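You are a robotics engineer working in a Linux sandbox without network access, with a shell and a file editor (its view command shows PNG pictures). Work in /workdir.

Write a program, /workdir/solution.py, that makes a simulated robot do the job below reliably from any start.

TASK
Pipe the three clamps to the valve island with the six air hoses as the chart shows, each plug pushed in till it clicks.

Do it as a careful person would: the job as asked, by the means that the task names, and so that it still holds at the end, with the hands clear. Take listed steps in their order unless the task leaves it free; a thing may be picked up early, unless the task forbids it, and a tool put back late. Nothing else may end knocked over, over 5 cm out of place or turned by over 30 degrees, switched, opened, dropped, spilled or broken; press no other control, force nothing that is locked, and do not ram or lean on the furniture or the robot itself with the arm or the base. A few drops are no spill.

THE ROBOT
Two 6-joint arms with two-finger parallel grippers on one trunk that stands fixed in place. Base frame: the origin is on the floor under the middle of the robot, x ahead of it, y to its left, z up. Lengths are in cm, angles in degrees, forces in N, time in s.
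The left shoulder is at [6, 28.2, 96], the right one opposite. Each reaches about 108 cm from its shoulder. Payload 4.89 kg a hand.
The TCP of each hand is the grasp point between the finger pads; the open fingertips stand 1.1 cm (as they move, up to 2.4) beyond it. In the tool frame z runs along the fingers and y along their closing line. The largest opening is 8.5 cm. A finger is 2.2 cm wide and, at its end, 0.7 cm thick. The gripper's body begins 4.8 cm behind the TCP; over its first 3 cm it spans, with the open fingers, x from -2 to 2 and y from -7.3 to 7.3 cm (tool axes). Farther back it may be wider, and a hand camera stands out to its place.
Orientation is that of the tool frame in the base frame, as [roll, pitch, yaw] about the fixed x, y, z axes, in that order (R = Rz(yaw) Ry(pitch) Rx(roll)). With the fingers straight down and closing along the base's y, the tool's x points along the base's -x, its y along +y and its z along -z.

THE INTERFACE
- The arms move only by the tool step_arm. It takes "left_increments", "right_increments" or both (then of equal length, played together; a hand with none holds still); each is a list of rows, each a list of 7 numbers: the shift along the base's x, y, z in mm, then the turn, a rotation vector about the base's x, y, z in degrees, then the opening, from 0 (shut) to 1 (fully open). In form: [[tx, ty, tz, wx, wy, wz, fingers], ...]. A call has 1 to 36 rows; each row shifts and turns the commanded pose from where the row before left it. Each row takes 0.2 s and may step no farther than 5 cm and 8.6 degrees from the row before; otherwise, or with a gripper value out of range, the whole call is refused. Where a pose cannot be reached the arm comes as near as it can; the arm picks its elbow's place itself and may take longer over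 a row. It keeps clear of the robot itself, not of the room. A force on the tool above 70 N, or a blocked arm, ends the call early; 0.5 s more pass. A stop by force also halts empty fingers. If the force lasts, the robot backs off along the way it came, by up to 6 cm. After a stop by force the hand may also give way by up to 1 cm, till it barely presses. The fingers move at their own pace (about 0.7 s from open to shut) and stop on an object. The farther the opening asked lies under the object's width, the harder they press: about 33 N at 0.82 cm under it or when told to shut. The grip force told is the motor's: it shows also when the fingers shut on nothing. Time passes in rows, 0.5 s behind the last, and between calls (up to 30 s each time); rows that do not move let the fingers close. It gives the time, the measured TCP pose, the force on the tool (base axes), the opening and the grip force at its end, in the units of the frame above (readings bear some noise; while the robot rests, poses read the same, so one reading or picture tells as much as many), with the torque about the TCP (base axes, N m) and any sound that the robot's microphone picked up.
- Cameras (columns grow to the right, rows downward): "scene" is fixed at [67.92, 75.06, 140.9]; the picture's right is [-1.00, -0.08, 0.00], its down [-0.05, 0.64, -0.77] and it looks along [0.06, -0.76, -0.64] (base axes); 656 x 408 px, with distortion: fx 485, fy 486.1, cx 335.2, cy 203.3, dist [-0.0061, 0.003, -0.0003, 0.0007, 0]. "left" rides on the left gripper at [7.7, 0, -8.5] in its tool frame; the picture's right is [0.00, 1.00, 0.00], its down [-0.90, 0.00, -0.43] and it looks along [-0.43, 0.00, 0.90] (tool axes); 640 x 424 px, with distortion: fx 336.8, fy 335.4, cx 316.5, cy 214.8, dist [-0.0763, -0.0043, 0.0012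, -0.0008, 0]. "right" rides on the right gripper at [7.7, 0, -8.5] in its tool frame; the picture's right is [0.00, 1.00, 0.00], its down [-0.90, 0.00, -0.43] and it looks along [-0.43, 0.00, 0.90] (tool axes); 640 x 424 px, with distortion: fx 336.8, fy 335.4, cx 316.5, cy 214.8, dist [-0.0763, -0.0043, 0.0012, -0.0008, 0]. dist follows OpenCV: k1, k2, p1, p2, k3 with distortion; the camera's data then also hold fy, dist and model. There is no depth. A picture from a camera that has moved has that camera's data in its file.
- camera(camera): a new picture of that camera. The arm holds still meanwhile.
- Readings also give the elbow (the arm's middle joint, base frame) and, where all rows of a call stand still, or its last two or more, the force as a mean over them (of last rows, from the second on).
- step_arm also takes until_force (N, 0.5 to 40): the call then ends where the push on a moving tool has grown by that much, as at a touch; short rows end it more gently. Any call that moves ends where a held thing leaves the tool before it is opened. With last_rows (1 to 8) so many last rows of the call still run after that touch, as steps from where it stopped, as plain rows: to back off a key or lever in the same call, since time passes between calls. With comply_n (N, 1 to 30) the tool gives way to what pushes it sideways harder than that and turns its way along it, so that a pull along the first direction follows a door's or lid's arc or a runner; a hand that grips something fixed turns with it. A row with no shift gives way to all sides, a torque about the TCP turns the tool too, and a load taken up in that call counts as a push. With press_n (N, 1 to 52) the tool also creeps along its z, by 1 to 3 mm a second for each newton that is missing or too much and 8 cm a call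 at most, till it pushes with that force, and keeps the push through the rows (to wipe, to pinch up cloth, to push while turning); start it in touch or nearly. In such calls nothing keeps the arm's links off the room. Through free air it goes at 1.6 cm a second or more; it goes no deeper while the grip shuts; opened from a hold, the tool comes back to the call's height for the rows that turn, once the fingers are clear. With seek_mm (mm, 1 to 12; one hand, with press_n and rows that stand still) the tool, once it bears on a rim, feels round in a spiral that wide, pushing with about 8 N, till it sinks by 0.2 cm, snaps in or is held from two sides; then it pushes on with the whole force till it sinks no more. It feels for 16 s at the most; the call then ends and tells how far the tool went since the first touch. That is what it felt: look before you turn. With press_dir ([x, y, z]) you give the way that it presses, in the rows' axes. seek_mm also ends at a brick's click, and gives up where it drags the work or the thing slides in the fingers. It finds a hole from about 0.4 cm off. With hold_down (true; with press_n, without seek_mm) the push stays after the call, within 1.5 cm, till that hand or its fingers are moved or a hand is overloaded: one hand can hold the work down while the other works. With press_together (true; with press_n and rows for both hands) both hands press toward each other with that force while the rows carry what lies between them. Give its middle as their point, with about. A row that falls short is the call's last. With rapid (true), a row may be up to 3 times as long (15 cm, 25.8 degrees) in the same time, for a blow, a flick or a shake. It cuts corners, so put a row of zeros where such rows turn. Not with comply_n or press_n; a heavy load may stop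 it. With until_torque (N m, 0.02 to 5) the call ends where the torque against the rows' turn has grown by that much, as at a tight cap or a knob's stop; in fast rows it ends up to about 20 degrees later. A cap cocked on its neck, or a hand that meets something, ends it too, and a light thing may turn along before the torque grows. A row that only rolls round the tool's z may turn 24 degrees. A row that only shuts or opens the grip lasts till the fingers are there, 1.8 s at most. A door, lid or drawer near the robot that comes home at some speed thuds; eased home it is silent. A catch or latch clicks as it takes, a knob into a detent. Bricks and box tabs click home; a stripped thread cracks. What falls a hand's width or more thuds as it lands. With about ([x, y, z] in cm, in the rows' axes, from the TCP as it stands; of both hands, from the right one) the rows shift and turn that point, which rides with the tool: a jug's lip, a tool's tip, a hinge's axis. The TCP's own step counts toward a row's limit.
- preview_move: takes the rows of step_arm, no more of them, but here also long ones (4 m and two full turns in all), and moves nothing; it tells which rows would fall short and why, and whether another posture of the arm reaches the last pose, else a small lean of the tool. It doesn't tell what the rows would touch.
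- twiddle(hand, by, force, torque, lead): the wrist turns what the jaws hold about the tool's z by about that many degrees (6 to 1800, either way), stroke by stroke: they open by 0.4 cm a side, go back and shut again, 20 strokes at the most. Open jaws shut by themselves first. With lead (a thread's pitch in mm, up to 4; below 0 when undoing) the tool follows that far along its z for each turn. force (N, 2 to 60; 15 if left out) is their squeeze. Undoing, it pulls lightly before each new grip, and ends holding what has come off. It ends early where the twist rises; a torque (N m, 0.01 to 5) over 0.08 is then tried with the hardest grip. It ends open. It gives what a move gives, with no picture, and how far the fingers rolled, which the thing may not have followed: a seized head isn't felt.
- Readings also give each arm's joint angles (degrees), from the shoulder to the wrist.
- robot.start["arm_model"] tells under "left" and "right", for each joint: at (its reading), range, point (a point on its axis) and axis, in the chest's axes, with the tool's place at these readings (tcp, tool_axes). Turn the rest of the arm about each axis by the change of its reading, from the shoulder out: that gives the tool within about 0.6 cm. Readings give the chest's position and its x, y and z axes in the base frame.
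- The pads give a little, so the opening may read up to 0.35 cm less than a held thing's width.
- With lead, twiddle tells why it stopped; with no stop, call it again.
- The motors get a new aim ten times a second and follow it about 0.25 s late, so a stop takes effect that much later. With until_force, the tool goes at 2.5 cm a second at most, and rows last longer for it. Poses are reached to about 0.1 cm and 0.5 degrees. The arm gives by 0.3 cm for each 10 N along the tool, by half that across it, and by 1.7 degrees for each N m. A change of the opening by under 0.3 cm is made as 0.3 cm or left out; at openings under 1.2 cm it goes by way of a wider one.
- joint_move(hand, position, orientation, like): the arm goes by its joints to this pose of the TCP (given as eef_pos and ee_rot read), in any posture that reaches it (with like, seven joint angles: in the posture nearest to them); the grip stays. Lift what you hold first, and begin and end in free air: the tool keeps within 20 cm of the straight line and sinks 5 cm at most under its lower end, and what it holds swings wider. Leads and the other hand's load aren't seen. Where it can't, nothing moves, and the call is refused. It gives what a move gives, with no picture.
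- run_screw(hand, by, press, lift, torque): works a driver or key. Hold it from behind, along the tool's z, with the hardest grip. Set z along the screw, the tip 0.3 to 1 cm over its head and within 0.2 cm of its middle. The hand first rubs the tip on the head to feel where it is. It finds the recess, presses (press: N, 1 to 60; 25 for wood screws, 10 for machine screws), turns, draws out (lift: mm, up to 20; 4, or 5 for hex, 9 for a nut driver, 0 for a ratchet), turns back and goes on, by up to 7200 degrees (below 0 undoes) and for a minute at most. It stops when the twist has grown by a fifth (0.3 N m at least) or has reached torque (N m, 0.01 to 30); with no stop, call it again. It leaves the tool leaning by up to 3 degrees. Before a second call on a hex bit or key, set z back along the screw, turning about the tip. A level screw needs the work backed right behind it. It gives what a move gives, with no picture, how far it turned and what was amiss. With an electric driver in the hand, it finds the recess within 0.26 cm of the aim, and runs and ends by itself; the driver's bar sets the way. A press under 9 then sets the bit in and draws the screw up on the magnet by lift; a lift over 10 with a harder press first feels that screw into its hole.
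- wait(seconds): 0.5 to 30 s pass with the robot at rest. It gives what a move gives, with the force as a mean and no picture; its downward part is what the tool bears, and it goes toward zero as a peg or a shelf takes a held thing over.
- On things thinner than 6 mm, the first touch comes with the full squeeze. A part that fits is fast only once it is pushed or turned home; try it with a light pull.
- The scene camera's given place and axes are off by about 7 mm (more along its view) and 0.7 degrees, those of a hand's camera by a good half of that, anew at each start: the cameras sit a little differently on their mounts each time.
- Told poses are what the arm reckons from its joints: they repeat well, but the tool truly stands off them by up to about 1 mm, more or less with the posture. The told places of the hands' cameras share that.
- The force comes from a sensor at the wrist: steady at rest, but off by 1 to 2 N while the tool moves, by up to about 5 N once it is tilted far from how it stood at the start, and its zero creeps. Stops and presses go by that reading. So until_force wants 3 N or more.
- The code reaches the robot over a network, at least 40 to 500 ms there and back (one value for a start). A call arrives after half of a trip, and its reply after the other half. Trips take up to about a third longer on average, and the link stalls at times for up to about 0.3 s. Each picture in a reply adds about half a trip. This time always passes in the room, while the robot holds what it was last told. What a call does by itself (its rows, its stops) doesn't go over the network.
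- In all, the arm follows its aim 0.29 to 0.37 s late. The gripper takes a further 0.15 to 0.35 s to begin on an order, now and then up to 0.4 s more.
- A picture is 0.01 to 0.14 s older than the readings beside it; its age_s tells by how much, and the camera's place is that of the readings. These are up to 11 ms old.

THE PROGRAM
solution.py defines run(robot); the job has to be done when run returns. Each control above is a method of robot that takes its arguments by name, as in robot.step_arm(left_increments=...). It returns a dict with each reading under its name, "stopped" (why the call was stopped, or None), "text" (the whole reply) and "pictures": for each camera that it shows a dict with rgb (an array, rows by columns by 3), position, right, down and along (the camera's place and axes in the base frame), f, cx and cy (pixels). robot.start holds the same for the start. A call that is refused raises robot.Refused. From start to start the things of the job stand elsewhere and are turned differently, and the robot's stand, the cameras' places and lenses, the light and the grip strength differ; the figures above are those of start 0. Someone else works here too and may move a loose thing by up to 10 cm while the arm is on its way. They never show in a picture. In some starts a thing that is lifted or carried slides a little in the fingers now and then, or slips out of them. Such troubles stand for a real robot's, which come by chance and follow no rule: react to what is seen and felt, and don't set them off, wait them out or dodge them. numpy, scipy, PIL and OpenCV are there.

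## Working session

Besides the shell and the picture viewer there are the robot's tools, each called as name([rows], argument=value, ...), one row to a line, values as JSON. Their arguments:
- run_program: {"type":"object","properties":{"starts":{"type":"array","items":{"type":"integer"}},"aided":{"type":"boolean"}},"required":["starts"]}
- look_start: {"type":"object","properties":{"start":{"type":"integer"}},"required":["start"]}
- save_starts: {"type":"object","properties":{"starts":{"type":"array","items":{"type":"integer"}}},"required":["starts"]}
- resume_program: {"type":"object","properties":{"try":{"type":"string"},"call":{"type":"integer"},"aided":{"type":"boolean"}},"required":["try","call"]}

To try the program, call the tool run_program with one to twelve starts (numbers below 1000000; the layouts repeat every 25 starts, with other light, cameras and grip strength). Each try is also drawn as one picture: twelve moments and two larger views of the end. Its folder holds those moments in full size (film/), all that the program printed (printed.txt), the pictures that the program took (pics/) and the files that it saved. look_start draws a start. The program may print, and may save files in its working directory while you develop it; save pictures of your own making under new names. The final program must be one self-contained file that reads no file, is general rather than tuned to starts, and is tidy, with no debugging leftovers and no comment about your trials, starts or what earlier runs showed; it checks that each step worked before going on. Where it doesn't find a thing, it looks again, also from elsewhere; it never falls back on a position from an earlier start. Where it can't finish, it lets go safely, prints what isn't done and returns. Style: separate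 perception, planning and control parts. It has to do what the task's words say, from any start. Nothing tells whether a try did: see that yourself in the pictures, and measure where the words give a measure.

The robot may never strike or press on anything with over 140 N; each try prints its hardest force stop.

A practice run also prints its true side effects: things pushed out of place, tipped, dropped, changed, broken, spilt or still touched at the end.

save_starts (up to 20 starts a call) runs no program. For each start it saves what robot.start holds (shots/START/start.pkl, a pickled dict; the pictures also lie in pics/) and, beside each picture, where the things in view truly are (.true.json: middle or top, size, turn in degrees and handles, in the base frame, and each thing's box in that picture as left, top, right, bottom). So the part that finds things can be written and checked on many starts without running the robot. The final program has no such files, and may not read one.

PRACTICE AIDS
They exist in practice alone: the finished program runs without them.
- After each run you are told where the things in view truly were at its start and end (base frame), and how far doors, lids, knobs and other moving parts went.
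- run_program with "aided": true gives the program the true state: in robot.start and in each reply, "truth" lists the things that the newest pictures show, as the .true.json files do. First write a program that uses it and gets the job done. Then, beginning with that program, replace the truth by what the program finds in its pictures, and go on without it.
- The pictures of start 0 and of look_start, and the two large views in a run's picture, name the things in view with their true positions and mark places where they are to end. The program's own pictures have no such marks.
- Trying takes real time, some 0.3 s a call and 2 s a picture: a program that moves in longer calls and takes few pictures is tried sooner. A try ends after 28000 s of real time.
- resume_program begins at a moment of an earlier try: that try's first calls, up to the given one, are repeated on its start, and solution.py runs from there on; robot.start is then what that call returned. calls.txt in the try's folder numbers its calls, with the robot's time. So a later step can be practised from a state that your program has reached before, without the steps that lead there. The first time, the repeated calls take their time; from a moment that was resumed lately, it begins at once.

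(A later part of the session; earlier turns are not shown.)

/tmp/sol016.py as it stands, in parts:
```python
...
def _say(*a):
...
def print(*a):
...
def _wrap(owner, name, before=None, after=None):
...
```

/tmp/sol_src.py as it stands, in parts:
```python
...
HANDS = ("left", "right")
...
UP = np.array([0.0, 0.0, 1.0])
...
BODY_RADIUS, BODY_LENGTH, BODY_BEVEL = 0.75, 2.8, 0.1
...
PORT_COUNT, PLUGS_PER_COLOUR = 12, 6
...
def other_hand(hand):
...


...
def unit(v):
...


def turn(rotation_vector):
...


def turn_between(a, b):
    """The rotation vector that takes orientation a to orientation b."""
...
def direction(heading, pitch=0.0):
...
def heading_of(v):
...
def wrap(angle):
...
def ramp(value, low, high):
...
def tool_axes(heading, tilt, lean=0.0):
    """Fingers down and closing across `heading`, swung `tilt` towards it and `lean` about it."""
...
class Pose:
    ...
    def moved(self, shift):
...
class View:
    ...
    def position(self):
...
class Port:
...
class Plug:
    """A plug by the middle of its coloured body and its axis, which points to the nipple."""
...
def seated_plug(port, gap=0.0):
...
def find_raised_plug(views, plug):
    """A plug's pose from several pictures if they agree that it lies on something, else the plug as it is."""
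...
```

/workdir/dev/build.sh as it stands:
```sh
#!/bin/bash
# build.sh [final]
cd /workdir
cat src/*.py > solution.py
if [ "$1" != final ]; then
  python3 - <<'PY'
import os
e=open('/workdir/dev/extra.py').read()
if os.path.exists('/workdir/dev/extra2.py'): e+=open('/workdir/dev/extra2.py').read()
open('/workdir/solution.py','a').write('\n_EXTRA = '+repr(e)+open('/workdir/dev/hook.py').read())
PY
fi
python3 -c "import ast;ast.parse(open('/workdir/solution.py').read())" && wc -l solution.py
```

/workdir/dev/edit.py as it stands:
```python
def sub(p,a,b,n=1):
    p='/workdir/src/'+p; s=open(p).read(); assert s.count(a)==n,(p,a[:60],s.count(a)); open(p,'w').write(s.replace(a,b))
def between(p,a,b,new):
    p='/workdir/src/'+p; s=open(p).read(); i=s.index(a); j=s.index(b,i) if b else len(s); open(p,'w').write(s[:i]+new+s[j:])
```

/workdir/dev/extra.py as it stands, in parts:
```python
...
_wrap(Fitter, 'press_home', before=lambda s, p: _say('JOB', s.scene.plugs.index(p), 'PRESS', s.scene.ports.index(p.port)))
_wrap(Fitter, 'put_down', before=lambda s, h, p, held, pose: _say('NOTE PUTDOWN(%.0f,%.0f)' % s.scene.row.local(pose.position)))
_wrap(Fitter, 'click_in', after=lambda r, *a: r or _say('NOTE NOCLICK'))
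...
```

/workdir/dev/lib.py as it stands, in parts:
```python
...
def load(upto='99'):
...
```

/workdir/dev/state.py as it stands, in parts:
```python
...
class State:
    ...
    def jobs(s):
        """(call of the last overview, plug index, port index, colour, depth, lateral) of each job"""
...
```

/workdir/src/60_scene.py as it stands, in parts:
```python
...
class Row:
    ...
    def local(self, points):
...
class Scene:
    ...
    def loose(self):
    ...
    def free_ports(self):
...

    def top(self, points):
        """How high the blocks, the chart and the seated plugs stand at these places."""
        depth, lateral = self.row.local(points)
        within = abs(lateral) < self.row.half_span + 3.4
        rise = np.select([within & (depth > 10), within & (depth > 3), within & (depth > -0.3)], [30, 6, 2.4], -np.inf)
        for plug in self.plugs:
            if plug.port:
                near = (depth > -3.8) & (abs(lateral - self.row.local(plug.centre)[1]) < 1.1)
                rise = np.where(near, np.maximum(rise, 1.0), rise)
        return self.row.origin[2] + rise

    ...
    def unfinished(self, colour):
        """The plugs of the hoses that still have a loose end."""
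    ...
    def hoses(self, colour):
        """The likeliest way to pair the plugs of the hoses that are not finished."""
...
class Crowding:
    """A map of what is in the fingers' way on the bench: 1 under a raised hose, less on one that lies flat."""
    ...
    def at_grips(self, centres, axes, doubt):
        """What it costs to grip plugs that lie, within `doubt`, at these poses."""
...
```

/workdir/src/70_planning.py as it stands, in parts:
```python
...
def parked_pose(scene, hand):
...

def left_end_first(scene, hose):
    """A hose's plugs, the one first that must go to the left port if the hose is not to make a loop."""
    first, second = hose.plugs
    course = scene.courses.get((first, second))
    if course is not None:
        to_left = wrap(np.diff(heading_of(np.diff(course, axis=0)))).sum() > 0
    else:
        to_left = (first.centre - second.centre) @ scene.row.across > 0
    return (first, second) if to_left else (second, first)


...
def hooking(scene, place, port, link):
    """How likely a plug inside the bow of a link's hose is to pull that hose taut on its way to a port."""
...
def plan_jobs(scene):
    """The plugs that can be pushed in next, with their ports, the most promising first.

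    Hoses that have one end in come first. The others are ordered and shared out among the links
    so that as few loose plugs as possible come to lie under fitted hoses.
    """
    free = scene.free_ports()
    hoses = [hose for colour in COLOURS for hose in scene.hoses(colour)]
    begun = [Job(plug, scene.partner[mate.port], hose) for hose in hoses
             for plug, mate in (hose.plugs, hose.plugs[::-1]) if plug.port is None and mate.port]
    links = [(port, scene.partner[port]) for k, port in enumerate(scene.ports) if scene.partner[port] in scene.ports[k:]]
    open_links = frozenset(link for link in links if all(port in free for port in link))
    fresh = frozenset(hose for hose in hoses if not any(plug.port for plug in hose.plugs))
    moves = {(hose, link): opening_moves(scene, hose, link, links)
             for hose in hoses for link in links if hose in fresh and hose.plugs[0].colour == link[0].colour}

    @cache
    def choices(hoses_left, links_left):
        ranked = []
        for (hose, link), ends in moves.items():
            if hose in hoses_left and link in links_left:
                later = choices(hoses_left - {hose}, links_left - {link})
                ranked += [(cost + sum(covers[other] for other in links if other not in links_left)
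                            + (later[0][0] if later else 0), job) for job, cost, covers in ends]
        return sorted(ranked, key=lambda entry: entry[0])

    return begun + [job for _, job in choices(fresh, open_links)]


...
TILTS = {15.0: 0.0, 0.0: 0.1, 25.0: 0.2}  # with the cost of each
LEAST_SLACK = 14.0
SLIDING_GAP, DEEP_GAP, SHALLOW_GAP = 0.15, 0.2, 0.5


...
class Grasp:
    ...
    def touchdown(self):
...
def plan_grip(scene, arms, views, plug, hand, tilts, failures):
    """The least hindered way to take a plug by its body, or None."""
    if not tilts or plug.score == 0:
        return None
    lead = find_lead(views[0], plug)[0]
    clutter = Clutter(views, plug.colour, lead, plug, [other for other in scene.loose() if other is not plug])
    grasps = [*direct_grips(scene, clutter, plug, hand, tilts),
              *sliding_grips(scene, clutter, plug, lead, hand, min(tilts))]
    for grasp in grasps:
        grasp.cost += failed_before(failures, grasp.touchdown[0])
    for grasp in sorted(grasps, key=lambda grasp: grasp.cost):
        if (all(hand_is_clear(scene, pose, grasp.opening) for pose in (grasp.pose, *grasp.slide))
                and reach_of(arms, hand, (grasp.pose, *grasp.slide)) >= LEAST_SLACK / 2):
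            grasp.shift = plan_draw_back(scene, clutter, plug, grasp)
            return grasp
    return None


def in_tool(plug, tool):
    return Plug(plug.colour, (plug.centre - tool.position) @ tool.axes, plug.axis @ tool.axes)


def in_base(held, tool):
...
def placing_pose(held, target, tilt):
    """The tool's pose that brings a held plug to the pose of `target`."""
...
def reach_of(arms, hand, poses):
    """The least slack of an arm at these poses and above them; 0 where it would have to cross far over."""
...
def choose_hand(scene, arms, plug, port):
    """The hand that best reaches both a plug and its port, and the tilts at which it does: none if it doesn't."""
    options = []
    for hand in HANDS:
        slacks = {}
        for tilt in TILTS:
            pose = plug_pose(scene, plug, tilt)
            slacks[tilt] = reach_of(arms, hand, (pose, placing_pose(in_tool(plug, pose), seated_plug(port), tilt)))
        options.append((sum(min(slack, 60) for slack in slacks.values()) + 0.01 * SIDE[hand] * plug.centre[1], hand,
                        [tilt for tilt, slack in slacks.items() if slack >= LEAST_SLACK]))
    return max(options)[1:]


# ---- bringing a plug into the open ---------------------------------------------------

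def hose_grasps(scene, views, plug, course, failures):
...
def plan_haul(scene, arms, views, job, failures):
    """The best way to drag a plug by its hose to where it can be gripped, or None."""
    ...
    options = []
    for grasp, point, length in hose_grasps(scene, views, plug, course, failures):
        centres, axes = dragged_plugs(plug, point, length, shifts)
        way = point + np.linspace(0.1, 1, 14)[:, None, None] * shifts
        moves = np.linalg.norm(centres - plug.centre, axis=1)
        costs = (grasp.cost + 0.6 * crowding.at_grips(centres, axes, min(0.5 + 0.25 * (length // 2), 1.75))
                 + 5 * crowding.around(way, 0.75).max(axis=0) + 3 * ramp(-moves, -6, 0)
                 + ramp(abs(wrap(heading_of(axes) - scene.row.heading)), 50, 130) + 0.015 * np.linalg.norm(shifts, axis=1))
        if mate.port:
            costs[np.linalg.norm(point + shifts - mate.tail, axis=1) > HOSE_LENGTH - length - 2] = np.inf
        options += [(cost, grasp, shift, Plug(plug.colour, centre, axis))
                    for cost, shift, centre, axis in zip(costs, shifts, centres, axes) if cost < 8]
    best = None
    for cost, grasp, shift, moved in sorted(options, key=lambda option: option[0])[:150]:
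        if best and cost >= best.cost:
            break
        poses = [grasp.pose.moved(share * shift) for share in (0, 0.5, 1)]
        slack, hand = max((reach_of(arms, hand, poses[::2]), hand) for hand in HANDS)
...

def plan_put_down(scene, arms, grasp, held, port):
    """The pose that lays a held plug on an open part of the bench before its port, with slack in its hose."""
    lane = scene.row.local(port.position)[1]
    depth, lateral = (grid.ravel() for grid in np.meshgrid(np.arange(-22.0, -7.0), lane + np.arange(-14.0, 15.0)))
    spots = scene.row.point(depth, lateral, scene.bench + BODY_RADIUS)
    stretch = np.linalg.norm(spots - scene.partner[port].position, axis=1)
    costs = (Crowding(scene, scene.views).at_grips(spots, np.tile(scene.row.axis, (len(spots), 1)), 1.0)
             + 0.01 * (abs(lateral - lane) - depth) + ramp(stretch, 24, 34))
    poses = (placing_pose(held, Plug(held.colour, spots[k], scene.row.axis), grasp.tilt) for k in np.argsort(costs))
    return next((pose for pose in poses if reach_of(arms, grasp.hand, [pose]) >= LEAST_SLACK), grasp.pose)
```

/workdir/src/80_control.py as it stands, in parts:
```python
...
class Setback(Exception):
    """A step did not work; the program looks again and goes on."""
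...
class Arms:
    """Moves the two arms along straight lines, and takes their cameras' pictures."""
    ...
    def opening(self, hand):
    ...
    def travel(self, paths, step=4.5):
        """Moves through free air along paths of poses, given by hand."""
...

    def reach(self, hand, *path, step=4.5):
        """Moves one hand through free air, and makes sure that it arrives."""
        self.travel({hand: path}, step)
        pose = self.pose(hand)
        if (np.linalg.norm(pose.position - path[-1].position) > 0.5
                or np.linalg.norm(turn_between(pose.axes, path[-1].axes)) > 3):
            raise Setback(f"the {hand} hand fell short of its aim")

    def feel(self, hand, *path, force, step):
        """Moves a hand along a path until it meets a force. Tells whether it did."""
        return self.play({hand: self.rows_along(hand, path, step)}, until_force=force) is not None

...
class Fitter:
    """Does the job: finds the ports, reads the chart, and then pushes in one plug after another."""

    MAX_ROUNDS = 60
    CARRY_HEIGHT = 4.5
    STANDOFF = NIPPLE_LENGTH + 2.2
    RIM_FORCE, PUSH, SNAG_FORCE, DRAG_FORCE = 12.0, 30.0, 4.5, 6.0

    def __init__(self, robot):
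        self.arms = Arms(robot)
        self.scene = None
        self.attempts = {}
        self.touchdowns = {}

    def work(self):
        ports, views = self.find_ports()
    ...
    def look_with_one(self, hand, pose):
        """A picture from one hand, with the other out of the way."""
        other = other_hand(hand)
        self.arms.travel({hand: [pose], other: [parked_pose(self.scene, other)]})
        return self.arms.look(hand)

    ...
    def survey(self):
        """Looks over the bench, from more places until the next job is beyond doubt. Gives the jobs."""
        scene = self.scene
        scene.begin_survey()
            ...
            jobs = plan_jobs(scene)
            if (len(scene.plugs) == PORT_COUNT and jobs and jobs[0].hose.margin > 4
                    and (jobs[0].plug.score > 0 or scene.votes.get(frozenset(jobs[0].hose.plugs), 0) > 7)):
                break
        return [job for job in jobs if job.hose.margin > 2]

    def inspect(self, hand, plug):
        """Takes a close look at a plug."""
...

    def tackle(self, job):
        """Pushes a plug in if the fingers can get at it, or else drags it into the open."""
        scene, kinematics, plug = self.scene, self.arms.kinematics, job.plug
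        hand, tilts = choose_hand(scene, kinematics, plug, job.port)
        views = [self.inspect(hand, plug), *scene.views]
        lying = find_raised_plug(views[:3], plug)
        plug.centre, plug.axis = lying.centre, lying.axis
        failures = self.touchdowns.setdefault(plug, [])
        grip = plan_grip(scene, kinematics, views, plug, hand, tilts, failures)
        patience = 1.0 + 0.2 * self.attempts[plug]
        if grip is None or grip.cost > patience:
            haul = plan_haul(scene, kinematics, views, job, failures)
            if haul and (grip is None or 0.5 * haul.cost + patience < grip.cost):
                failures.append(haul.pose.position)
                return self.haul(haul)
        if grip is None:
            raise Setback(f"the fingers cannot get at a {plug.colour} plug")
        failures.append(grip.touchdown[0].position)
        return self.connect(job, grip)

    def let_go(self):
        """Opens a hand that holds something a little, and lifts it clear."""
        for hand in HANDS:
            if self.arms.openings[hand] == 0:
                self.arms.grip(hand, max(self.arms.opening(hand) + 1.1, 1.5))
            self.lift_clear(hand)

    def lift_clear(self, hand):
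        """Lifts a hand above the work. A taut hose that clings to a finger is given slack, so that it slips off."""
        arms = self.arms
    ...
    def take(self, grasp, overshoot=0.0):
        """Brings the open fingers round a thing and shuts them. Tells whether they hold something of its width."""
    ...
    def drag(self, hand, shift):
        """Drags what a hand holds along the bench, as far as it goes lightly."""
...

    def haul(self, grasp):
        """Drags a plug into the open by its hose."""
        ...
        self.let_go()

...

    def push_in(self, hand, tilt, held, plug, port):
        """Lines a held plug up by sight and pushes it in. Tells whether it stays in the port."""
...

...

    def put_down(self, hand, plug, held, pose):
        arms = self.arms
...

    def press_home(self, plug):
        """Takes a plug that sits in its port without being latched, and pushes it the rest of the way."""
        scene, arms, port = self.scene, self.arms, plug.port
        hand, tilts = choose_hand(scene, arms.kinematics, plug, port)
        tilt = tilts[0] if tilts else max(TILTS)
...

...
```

```bash
cd /workdir/dev && python3 - <<'E'
from edit import *
# ---- planning
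sub('70_planning.py','''def left_end_first(scene, hose):''','''def is_certain(scene, job):
    """Whether a plug surely belongs in its port. Any plug does while no hose of its colour is half fitted."""
    return job.hose.margin > 4 or not any(plug.port for plug in scene.unfinished(job.plug.colour))


def left_end_first(scene, hose):''')
sub('70_planning.py','''    links = [(port, scene.partner[port]) for k, port in enumerate(scene.ports) if scene.partner[port] in scene.ports[k:]]
''','''    links = scene.links()
''')
sub('60_scene.py','''    def top(self, points):''','''    def links(self):
        """The pairs of ports that a hose is to join, each with its left port first."""
        return [(port, self.partner[port]) for k, port in enumerate(self.ports) if self.partner[port] in self.ports[k:]]

    def top(self, points):''')
sub('70_planning.py','''def in_tool(plug, tool):''','''def plan_any_grip(scene, arms, views, plug, failures):
    """The least hindered way to take a plug with either hand and either way round, and the plug as it is taken."""
    options = [(plan_grip(scene, arms, views, taken, hand, [0.0], failures), taken)
               for taken in (plug, replace(plug, axis=-plug.axis)) for hand in HANDS]
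    return min((option for option in options if option[0]), key=lambda option: option[0].cost, default=(None, plug))


def in_tool(plug, tool):''')
sub('70_planning.py','''[other for other in scene.loose() if other is not plug])
    grasps''','''[other for other in scene.loose() if other.centre is not plug.centre])
    grasps''')
sub('70_planning.py','''# ---- bringing a plug into the open ---------------------------------------------------
''','''# ---- carrying ------------------------------------------------------------------------

def plan_carry(scene, start, goal):
    """The way for a held plug: up, back from the blocks, over the other hoses, and down to the goal."""
    high = goal.moved((scene.row.origin[2] + CARRY_HEIGHT - goal.position[2]) * UP)
    lifted = start.moved((high.position - start.position) * UP)
    retreat = min((high.position - lifted.position) @ scene.row.axis, 0) * scene.row.axis
    return [lifted, lifted.moved(retreat), high, goal]


def plan_unhooking(scene, caught, path):
    """Two legs that free a carried plug of a hose hooked behind it: ease off and turn, then go on with the nose leading."""
    lifted, _, high, goal = path
    way = unit((high.position - lifted.position) * (1, 1, 0) + 0.01 * scene.row.axis)
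    axes = turn([0, 0, np.clip(wrap(heading_of(way) - scene.row.heading), -70, 70)]) @ tool_axes(scene.row.heading, 15)
    eased = caught.moved(-min(4, (caught.position - lifted.position) @ way) * way)
    return [eased, Pose(eased.position, axes)], [Pose(high.position - 3 * scene.row.axis, axes), high, goal]


# ---- bringing a plug into the open ---------------------------------------------------
''')
sub('70_planning.py','''LEAST_SLACK = 14.0
''','''LEAST_SLACK = 14.0
CARRY_HEIGHT = 6.3  # of the tool above the ports
''')
sub('70_planning.py','''        if mate.port:
            costs[''','''        costs += sum(2 * hooking(scene, scene.row.local(centres), job.port, link) for link in fitted)
        if mate.port:
            costs[''')
sub('70_planning.py','''    options = []
    for grasp, point, length in hose_grasps''','''    fitted = [link for link in scene.links() if not set(link) & set(scene.free_ports())]
    options = []
    for grasp, point, length in hose_grasps''')
between('70_planning.py','def plan_put_down(',None,'''def plan_put_down(scene, arms, grasp, held, port, heading):
    """The pose that lays a held plug on an open part of the bench before its port, with slack in its hose."""
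    lane = scene.row.local(port.position)[1]
    depth, lateral = (grid.ravel() for grid in np.meshgrid(np.arange(-22.0, -7.0), lane + np.arange(-14.0, 15.0)))
    spots = scene.row.point(depth, lateral, scene.bench + BODY_RADIUS)
    stretch = np.linalg.norm(spots - scene.partner[port].position, axis=1)
    costs = (Crowding(scene, scene.views).at_grips(spots, np.tile(direction(heading), (len(spots), 1)), 1.0)
             + 0.01 * (abs(lateral - lane) - depth) + ramp(stretch, 24, 34))
    poses = (placing_pose(held, Plug(held.colour, spots[k], direction(heading)), grasp.tilt) for k in np.argsort(costs))
    return next((pose for pose in poses if reach_of(arms, grasp.hand, [pose]) >= LEAST_SLACK), grasp.pose)


''')
# ---- control
between('80_control.py','    def reach(self, hand','    def feel(','''    def check_arrival(self, hand, goal):
        pose = self.pose(hand)
        if np.linalg.norm(pose.position - goal.position) > 0.5 or np.linalg.norm(turn_between(pose.axes, goal.axes)) > 3:
            raise Setback(f"the {hand} hand fell short of its aim")

    def reach(self, hand, *path, step=4.5):
        """Moves one hand through free air, and makes sure that it arrives."""
        self.travel({hand: path}, step)
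        self.check_arrival(hand, path[-1])

''')
sub('80_control.py','''    CARRY_HEIGHT = 4.5
''','')
sub('80_control.py','''        self.touchdowns = {}
''','''        self.touchdowns = {}
        self.hooked = set()
''')
sub('80_control.py','''            if (len(scene.plugs) == PORT_COUNT and jobs and jobs[0].hose.margin > 4
''','''            if (len(scene.plugs) == PORT_COUNT and jobs and is_certain(scene, jobs[0])
''')
sub('80_control.py','''        return [job for job in jobs if job.hose.margin > 2]''','''        return jobs''')
between('80_control.py','    def tackle(','    def let_go(','''    def tackle(self, job):
        """Pushes a plug in if it surely belongs there and the fingers can get at it, or else brings it into the open."""
        scene, kinematics, plug = self.scene, self.arms.kinematics, job.plug
        hand, tilts = choose_hand(scene, kinematics, plug, job.port)
        views = [self.inspect(hand, plug), *scene.views]
        lying = find_raised_plug(views[:3], plug)
        plug.centre, plug.axis = lying.centre, lying.axis
        failures = self.touchdowns.setdefault(plug, [])
        grip, taken = plan_grip(scene, kinematics, views, plug, hand, tilts, failures), plug
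        direct = grip is not None and is_certain(scene, job)
        if grip is None:
            grip, taken = plan_any_grip(scene, kinematics, views, plug, failures)
        patience = 1.0 + 0.2 * self.attempts[plug]
        cost = np.inf if grip is None else grip.cost + 3 * (plug in self.hooked) + 2 * (not direct)
        self.hooked.discard(plug)
        haul = plan_haul(scene, kinematics, views, job, failures) if cost > patience else None
        if haul and 0.5 * haul.cost + patience < cost:
            failures.append(haul.pose.position)
            return self.haul(haul)
        if grip is None:
            raise Setback(f"the fingers cannot get at a {plug.colour} plug")
        failures.append(grip.touchdown[0].position)
        held = self.pick_up(taken, grip)
        if direct:
            return self.connect(job, grip, held)
        side = np.sign(wrap(plug.heading - scene.row.heading))
        return self.put_down(job, grip, held, scene.row.heading - (0 if taken is plug else 110 * side))

''')
between('80_control.py','    def haul(self','    def push_in(','''    def approach(self, hand, pose):
        """Brings a hand high above a pose, with the other out of the way."""
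        self.arms.travel({hand: [pose.moved(14 * UP)], other_hand(hand): [parked_pose(self.scene, other_hand(hand))]})

    def haul(self, grasp):
        """Drags a plug into the open by its hose."""
        self.approach(grasp.hand, grasp.pose)
        if not self.take(grasp, overshoot=0.2):
            raise Setback(f"the fingers missed a hose and closed to {self.arms.opening(grasp.hand):.2f} cm")
        self.drag(grasp.hand, grasp.shift)
        self.let_go()

    def pick_up(self, plug, grasp):
        """Grips a plug and draws it out from under other hoses. Gives its pose in the tool's frame."""
        arms, hand = self.arms, grasp.hand
        if np.linalg.norm(arms.pose(other_hand(hand)).position - parked_pose(self.scene, other_hand(hand)).position) > 5:
            self.approach(hand, grasp.touchdown[0])
        gripped = self.take(grasp)
        held = in_tool(plug, arms.pose(hand))
        if grasp.shift is not None:
            self.drag(hand, grasp.shift)
        if not gripped:
            raise Setback(f"the fingers missed a {plug.colour} plug and closed to {arms.opening(hand):.2f} cm")
        return Plug(plug.colour, held.centre * (1, 0, 1), unit(held.axis * (1, 0, 1)))

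    def carry(self, hand, plug, goal):
        """Carries a held plug over the other hoses. If one holds it back, it is brought back to where it was."""
        arms = self.arms

        def stopped_on(path):
            stopped = arms.feel(hand, *path, force=self.DRAG_FORCE, step=2.5)
            if arms.opening(hand) < BODY_RADIUS:
                raise Setback(f"a {plug.colour} plug has slipped out of the fingers")
            return stopped

        path = plan_carry(self.scene, arms.pose(hand), goal)
        if stopped_on(path) and any(map(stopped_on, plan_unhooking(self.scene, arms.pose(hand), path))):
            stopped_on(path[:1])
            self.hooked.add(plug)
            raise Setback(f"a hose holds a {plug.colour} plug back")
        arms.check_arrival(hand, goal)

    def connect(self, job, grasp, held):
        """Carries a held plug to its port and pushes it in, or else lays it down to be taken afresh."""
        self.carry(grasp.hand, job.plug, placing_pose(held, seated_plug(job.port, self.STANDOFF), grasp.tilt))
        if not self.push_in(grasp.hand, grasp.tilt, held, job.plug, job.port):
            self.put_down(job, grasp, held, self.scene.row.heading)
            raise Setback(f"a {job.plug.colour} plug did not go in")
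        self.let_go()

''')
between('80_control.py','    def put_down(self','    def press_home(','''    def put_down(self, job, grasp, held, heading):
        """Lays a held plug on an open part of the bench."""
        pose = plan_put_down(self.scene, self.arms.kinematics, grasp, held, job.port, heading)
        self.carry(grasp.hand, job.plug, pose.moved(1.5 * UP))
        self.arms.feel(grasp.hand, pose, force=4, step=0.3)
        job.plug.centre = in_base(held, pose).centre
        self.let_go()

''')
sub('80_control.py','''        other = other_hand(hand)
        arms.travel({hand: [pose.moved(12 * UP)], other: [parked_pose(scene, other)]})
''','''        self.approach(hand, pose)
''')
sub('80_control.py','''        scene, arms, port = self.scene, self.arms, plug.port
        hand, tilts = choose_hand(scene, arms.kinematics, plug, port)''','''        scene, port = self.scene, plug.port
        hand, tilts = choose_hand(scene, self.arms.kinematics, plug, port)''')
s=open('/workdir/dev/extra.py').read()
s=s.replace("_wrap(Fitter, 'put_down', before=lambda s, h, p, held, pose: _say('NOTE PUTDOWN(%.0f,%.0f)' % s.scene.row.local(pose.position)))","_wrap(_G, 'plan_put_down', after=lambda r, sc, *a: _say('NOTE PUTDOWN(%.0f,%.0f)h%.0f' % (*sc.row.local(r.position), a[-1])))\n_wrap(_G, 'plan_unhooking', before=lambda *a: _say('NOTE UNHOOK'))")
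open('/workdir/dev/extra.py','w').write(s)
E
cd .. ; grep -n "z6\.\|take \[" runs/016_start23/log.txt | head -3; grep -B1 -A1 'cam' runs/016_start23/log.txt | grep -A2 ' n[0-9]* *\[78' | head -6 | cut -c1-120
```

```text
33:  take [76.01  0.88 76.78]
56:  take [75.88  7.06 76.78]
79:  take [73.76 -6.67 76.78]
  #91 t223(15) l n18  [78.15 -5.71 79.7 ] [180.   -0.2 179.7] F[0.9, -0.2, 0.0] o1.47/36   
  #92 cam left
NOTE held p-0 s0.79 0.07,-0.04,-0.01
--
  #196 t517(13) l n15  [78.2  13.88 79.85] [-179.9   -0.1 -179.7] F[-0.4, 0.6, -1.4] o1.47/36   
  #197 cam left
```

```bash
cd /workdir/dev && python3 - <<'E'
from edit import *
sub('70_planning.py','''[other for other in scene.loose() if other.centre is not plug.centre])
    grasps''','''[other for other in scene.loose() if (other.centre != plug.centre).any()])
    grasps''')
between('70_planning.py','def plan_any_grip(','def in_tool(','''def plan_any_grip(scene, arms, views, plug, failures):
    """The least hindered way to take a plug with either hand, only to lay it down elsewhere; or None."""
    grasps = [plan_grip(scene, arms, views, plug, hand, [0.0], failures) for hand in HANDS]
    return min(filter(None, grasps), key=lambda grasp: grasp.cost, default=None)


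''')
sub('70_planning.py','''@ tool_axes(scene.row.heading, 15)''','''@ goal.axes''')
sub('80_control.py','''        if np.linalg.norm(arms.pose(other_hand(hand)).position - parked_pose(self.scene, other_hand(hand)).position) > 5:
            self.approach(hand, grasp.touchdown[0])
''','')
sub('80_control.py','''            grip, taken = plan_any_grip(scene, kinematics, views, plug, failures)
''','''            taken = plug if plug.axis @ scene.row.axis > -0.2 else replace(plug, axis=-plug.axis)
            grip = plan_any_grip(scene, kinematics, views, taken, failures)
''')
sub('80_control.py','''        held = self.pick_up(taken, grip)
''','''        if grip.hand != hand:
            self.approach(grip.hand, grip.touchdown[0])
        held = self.pick_up(taken, grip)
''')
E
cat > mkresume.py <<'E'
# mkresume.py RUN CALL : extra2.py that makes the program go on from the advance at that call
import sys,pickle,glob
d=glob.glob('/workdir/runs/'+sys.argv[1])[0]; snap=pickle.load(open(d+'/snap.pkl','rb')); k=max(c for c in snap if c<=int(sys.argv[2]))
st=pickle.load(open(d+'/log.pkl','rb'))[0]; keep={a:st[a] for a in ('arm_model','chest position','chest axes')}
open('/workdir/dev/extra2.py','w').write('''
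_ST = _pickle.loads(%r); _PORTS, _MOUNTS, _BENCH, _PLUGS = _pickle.loads(%r)
_init = Arms.__init__
def _i(s, robot):
    robot.start = dict(robot.start, **_ST); _init(s, robot); s.mounts.update(_MOUNTS)
Arms.__init__ = _i
def _ports(s): return [Port(*p) for p in _PORTS], []
def _chart(s, v):
    sc = s.scene; sc.partner = {p: sc.ports[j] for p, j in zip(sc.ports, [4,5,8,9,0,1,10,11,2,3,6,7])}; sc.bench = _BENCH
    sc.plugs = [Plug(c, ce, ax, score, None if port is None else sc.ports[port], cl) for c, ce, ax, score, port, cl in _PLUGS]
Fitter.find_ports = _ports; Fitter.read_chart = _chart; Fitter.measure_bench = lambda s: None
Fitter.MAX_ROUNDS = %d
''' % (pickle.dumps(keep), snap[k], int(sys.argv[3]) if len(sys.argv)>3 else 12)); print('resume at call',k)
E
python3 mkresume.py 016_start22 118 4 && ./build.sh
```

```text
resume at call 115
1937 solution.py
```

resume_program(try="016_start22", call=115)

```text
start 22: the program ran to its end; ended at 469 s after 68 calls; force stops 0; side effects: none; picture: runs/018_start22/film.png
truly, at the start (base frame, cm): blue air hose middle [66.4, 37.0, 74.3]; blue hose plug middle [78.6, 33.9, 74.7], turned -115.0 degrees; blue hose plug middle [76.5, 29.5, 74.7], turned -115.0 degrees; red air hose middle [66.1, 18.4, 74.3]; red hose plug middle [78.7, 17.5, 74.7], turned -105.0 degrees; red hose plug middle [77.4, 12.9, 74.7], turned -105.0 degrees; red air hose middle [65.4, -0.9, 74.9]; red hose plug middle [75.3, 6.7, 74.7], turned -63.0 degrees; red hose plug middle [77.4, 2.4, 74.7], turned -63.0 degrees; blue air hose middle [58.3, -0.2, 74.3]; blue hose plug middle [70.6, -2.6, 74.7], turned -112.0 degrees; blue hose plug middle [68.8, -7.1, 74.7], turned -112.0 degrees; red air hose middle [65.6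, -14.8, 74.3]; red hose plug middle [78.2, -15.3, 74.7], turned -104.0 degrees; red hose plug middle [77.1, -20.0, 74.7], turned -104.0 degrees; blue air hose middle [54.9, -27.0, 74.3]
truly, at the end (base frame, cm): blue air hose middle [66.4, 37.0, 74.3]; blue hose plug middle [78.6, 33.9, 74.7], turned -115.0 degrees; blue hose plug middle [76.5, 29.5, 74.7], turned -115.0 degrees; red air hose middle [73.5, 9.8, 76.2]; red hose plug middle [82.5, 23.4, 78.0], turned -89.0 degrees; red hose plug middle [82.5, 4.0, 78.0], turned -89.0 degrees; red air hose middle [73.0, -0.4, 76.4]; red hose plug middle [82.5, -15.6, 78.0], turned 89.0 degrees; red hose plug middle [82.5, 12.0, 78.0], turned -90.0 degrees; blue air hose middle [72.6, 2.1, 76.0]; blue hose plug middle [82.5, 16.0, 78.0], turned -89.0 degrees; blue hose plug middle [82.5, -11.4, 78.0], turned -91.0 degrees; red air hose middle [71.7, -15.3, 76.0]; red hose plug middle [82.5, -4.0, 78.0], turned -90.0 degrees; red hose plug middle [82.5, -26.6, 78.0], turned -90.0 degrees; blue air hose middle [71.5, -11.0, 76.4]
PRINT Not finished (too many attempts): counted from the left, these p | real 440 cpu 5 calls 68
```

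```bash
cd /workdir && rm dev/extra2.py; python3 dev/brief.py -a '018_*'; awk '/^JOB 9/,/^NOTE held/' runs/018_start22/log.txt | cut -c1-200 | head -30
```

```text
===== 018_start22  real 440 cpu 5 calls 68
#3 9 r(-10.7,7.6,h51) 9 c0.42 r0 o2.5 z2.50 SLIDE3.1/1.0 GUARD UNHOOK held p1 s0.83 0.27,-0.04,0.05 seek[1.01,0.08,-0.05] SNAP 
#23 7 r(-15.0,-8.8,h-88) 3 c0.05 l15 o2.7 z2.75 BACK1.9 held p-9 s0.92 0.13,-0.13,-0.01 NOSNAP SNAP 
#40 2 b(-16.5,-26.9,h-9) 6 c0.00 r15 o2.7 z2.75 held p-0 s0.96 -0.04,-0.02,-0.01 SNAP 
#55 0 b(-16.1,-25.6,h-71) 10 c0.00 r15 o2.7 z2.75 held p0 s0.96 -0.12,-0.03,-0.01 SNAP !! Not finished (too many attempts): counted from the left, these ports have no plug clicked  
JOB 9 r(-10.7,7.6,h51) 9 [ 83.61 -15.66  77.99]
  #4 t260(3) lr n9     
  #5 cam right
  inspect r(72.84 7.92 74.74 h51 p0.0 s0.92)
NOTE c0.42
  take [72.62  7.65 76.49]
NOTE r0 o2.5 z2.50 SLIDE3.1/1.0
  #6 t263(2) r n6  [74.52 10.05 78.88] [-179.8   -0.3 -129.4] F[0.2, -0.1, 0.6] o1.00/0   
  #7 t265(5) r n8 {'until_force': 4} [74.58 10.02 76.47] [ 179.9    0.1 -129.4] F[-0.1, -0.2, 0.7] o1.00/0   
  #8 t266(4) r n1  [74.59 10.02 76.47] [ 179.9    0.1 -128.9] F[0.3, -0.2, 0.3] o2.52/0   
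  #9 t270(11) r n12 {'until_force': 6.0} [72.64  7.63 76.49] [ 179.9    0.1 -129.4] F[0.5, 0.4, 0.2] o2.52/0   
  #10 t272(5) r n1  [72.6   7.74 76.49] [ 179.9    0.1 -129.4] F[0.1, -0.1, 0.1] o1.44/43   
  #11 t279(26) r n17 {'until_force': 6.0} [74.42  0.49 84.2 ] [ 179.9    0.3 -145.5] F[1.0, 1.9, -1.4] o1.44/44  stopped in row 9 (right hand): the force on the tool changed by as much as was asked; t
NOTE UNHOOK
  #12 t285(24) r n16 {'until_force': 6.0} [73.39  4.37 84.24] [-179.9   -0.2  110.8] F[-0.2, 0.2, -0.4] o1.48/44   
  #13 t297(42) r n20 {'until_force': 6.0} [ 78.28 -15.69  79.74] [-180.     0.   179.7] F[-0.2, 0.3, 0.6] o1.44/43   
  #14 cam right
NOTE held p1 s0.83 0.27,-0.04,0.05
```

```bash
cd /workdir && dev/build.sh
```

```text
1937 solution.py
```

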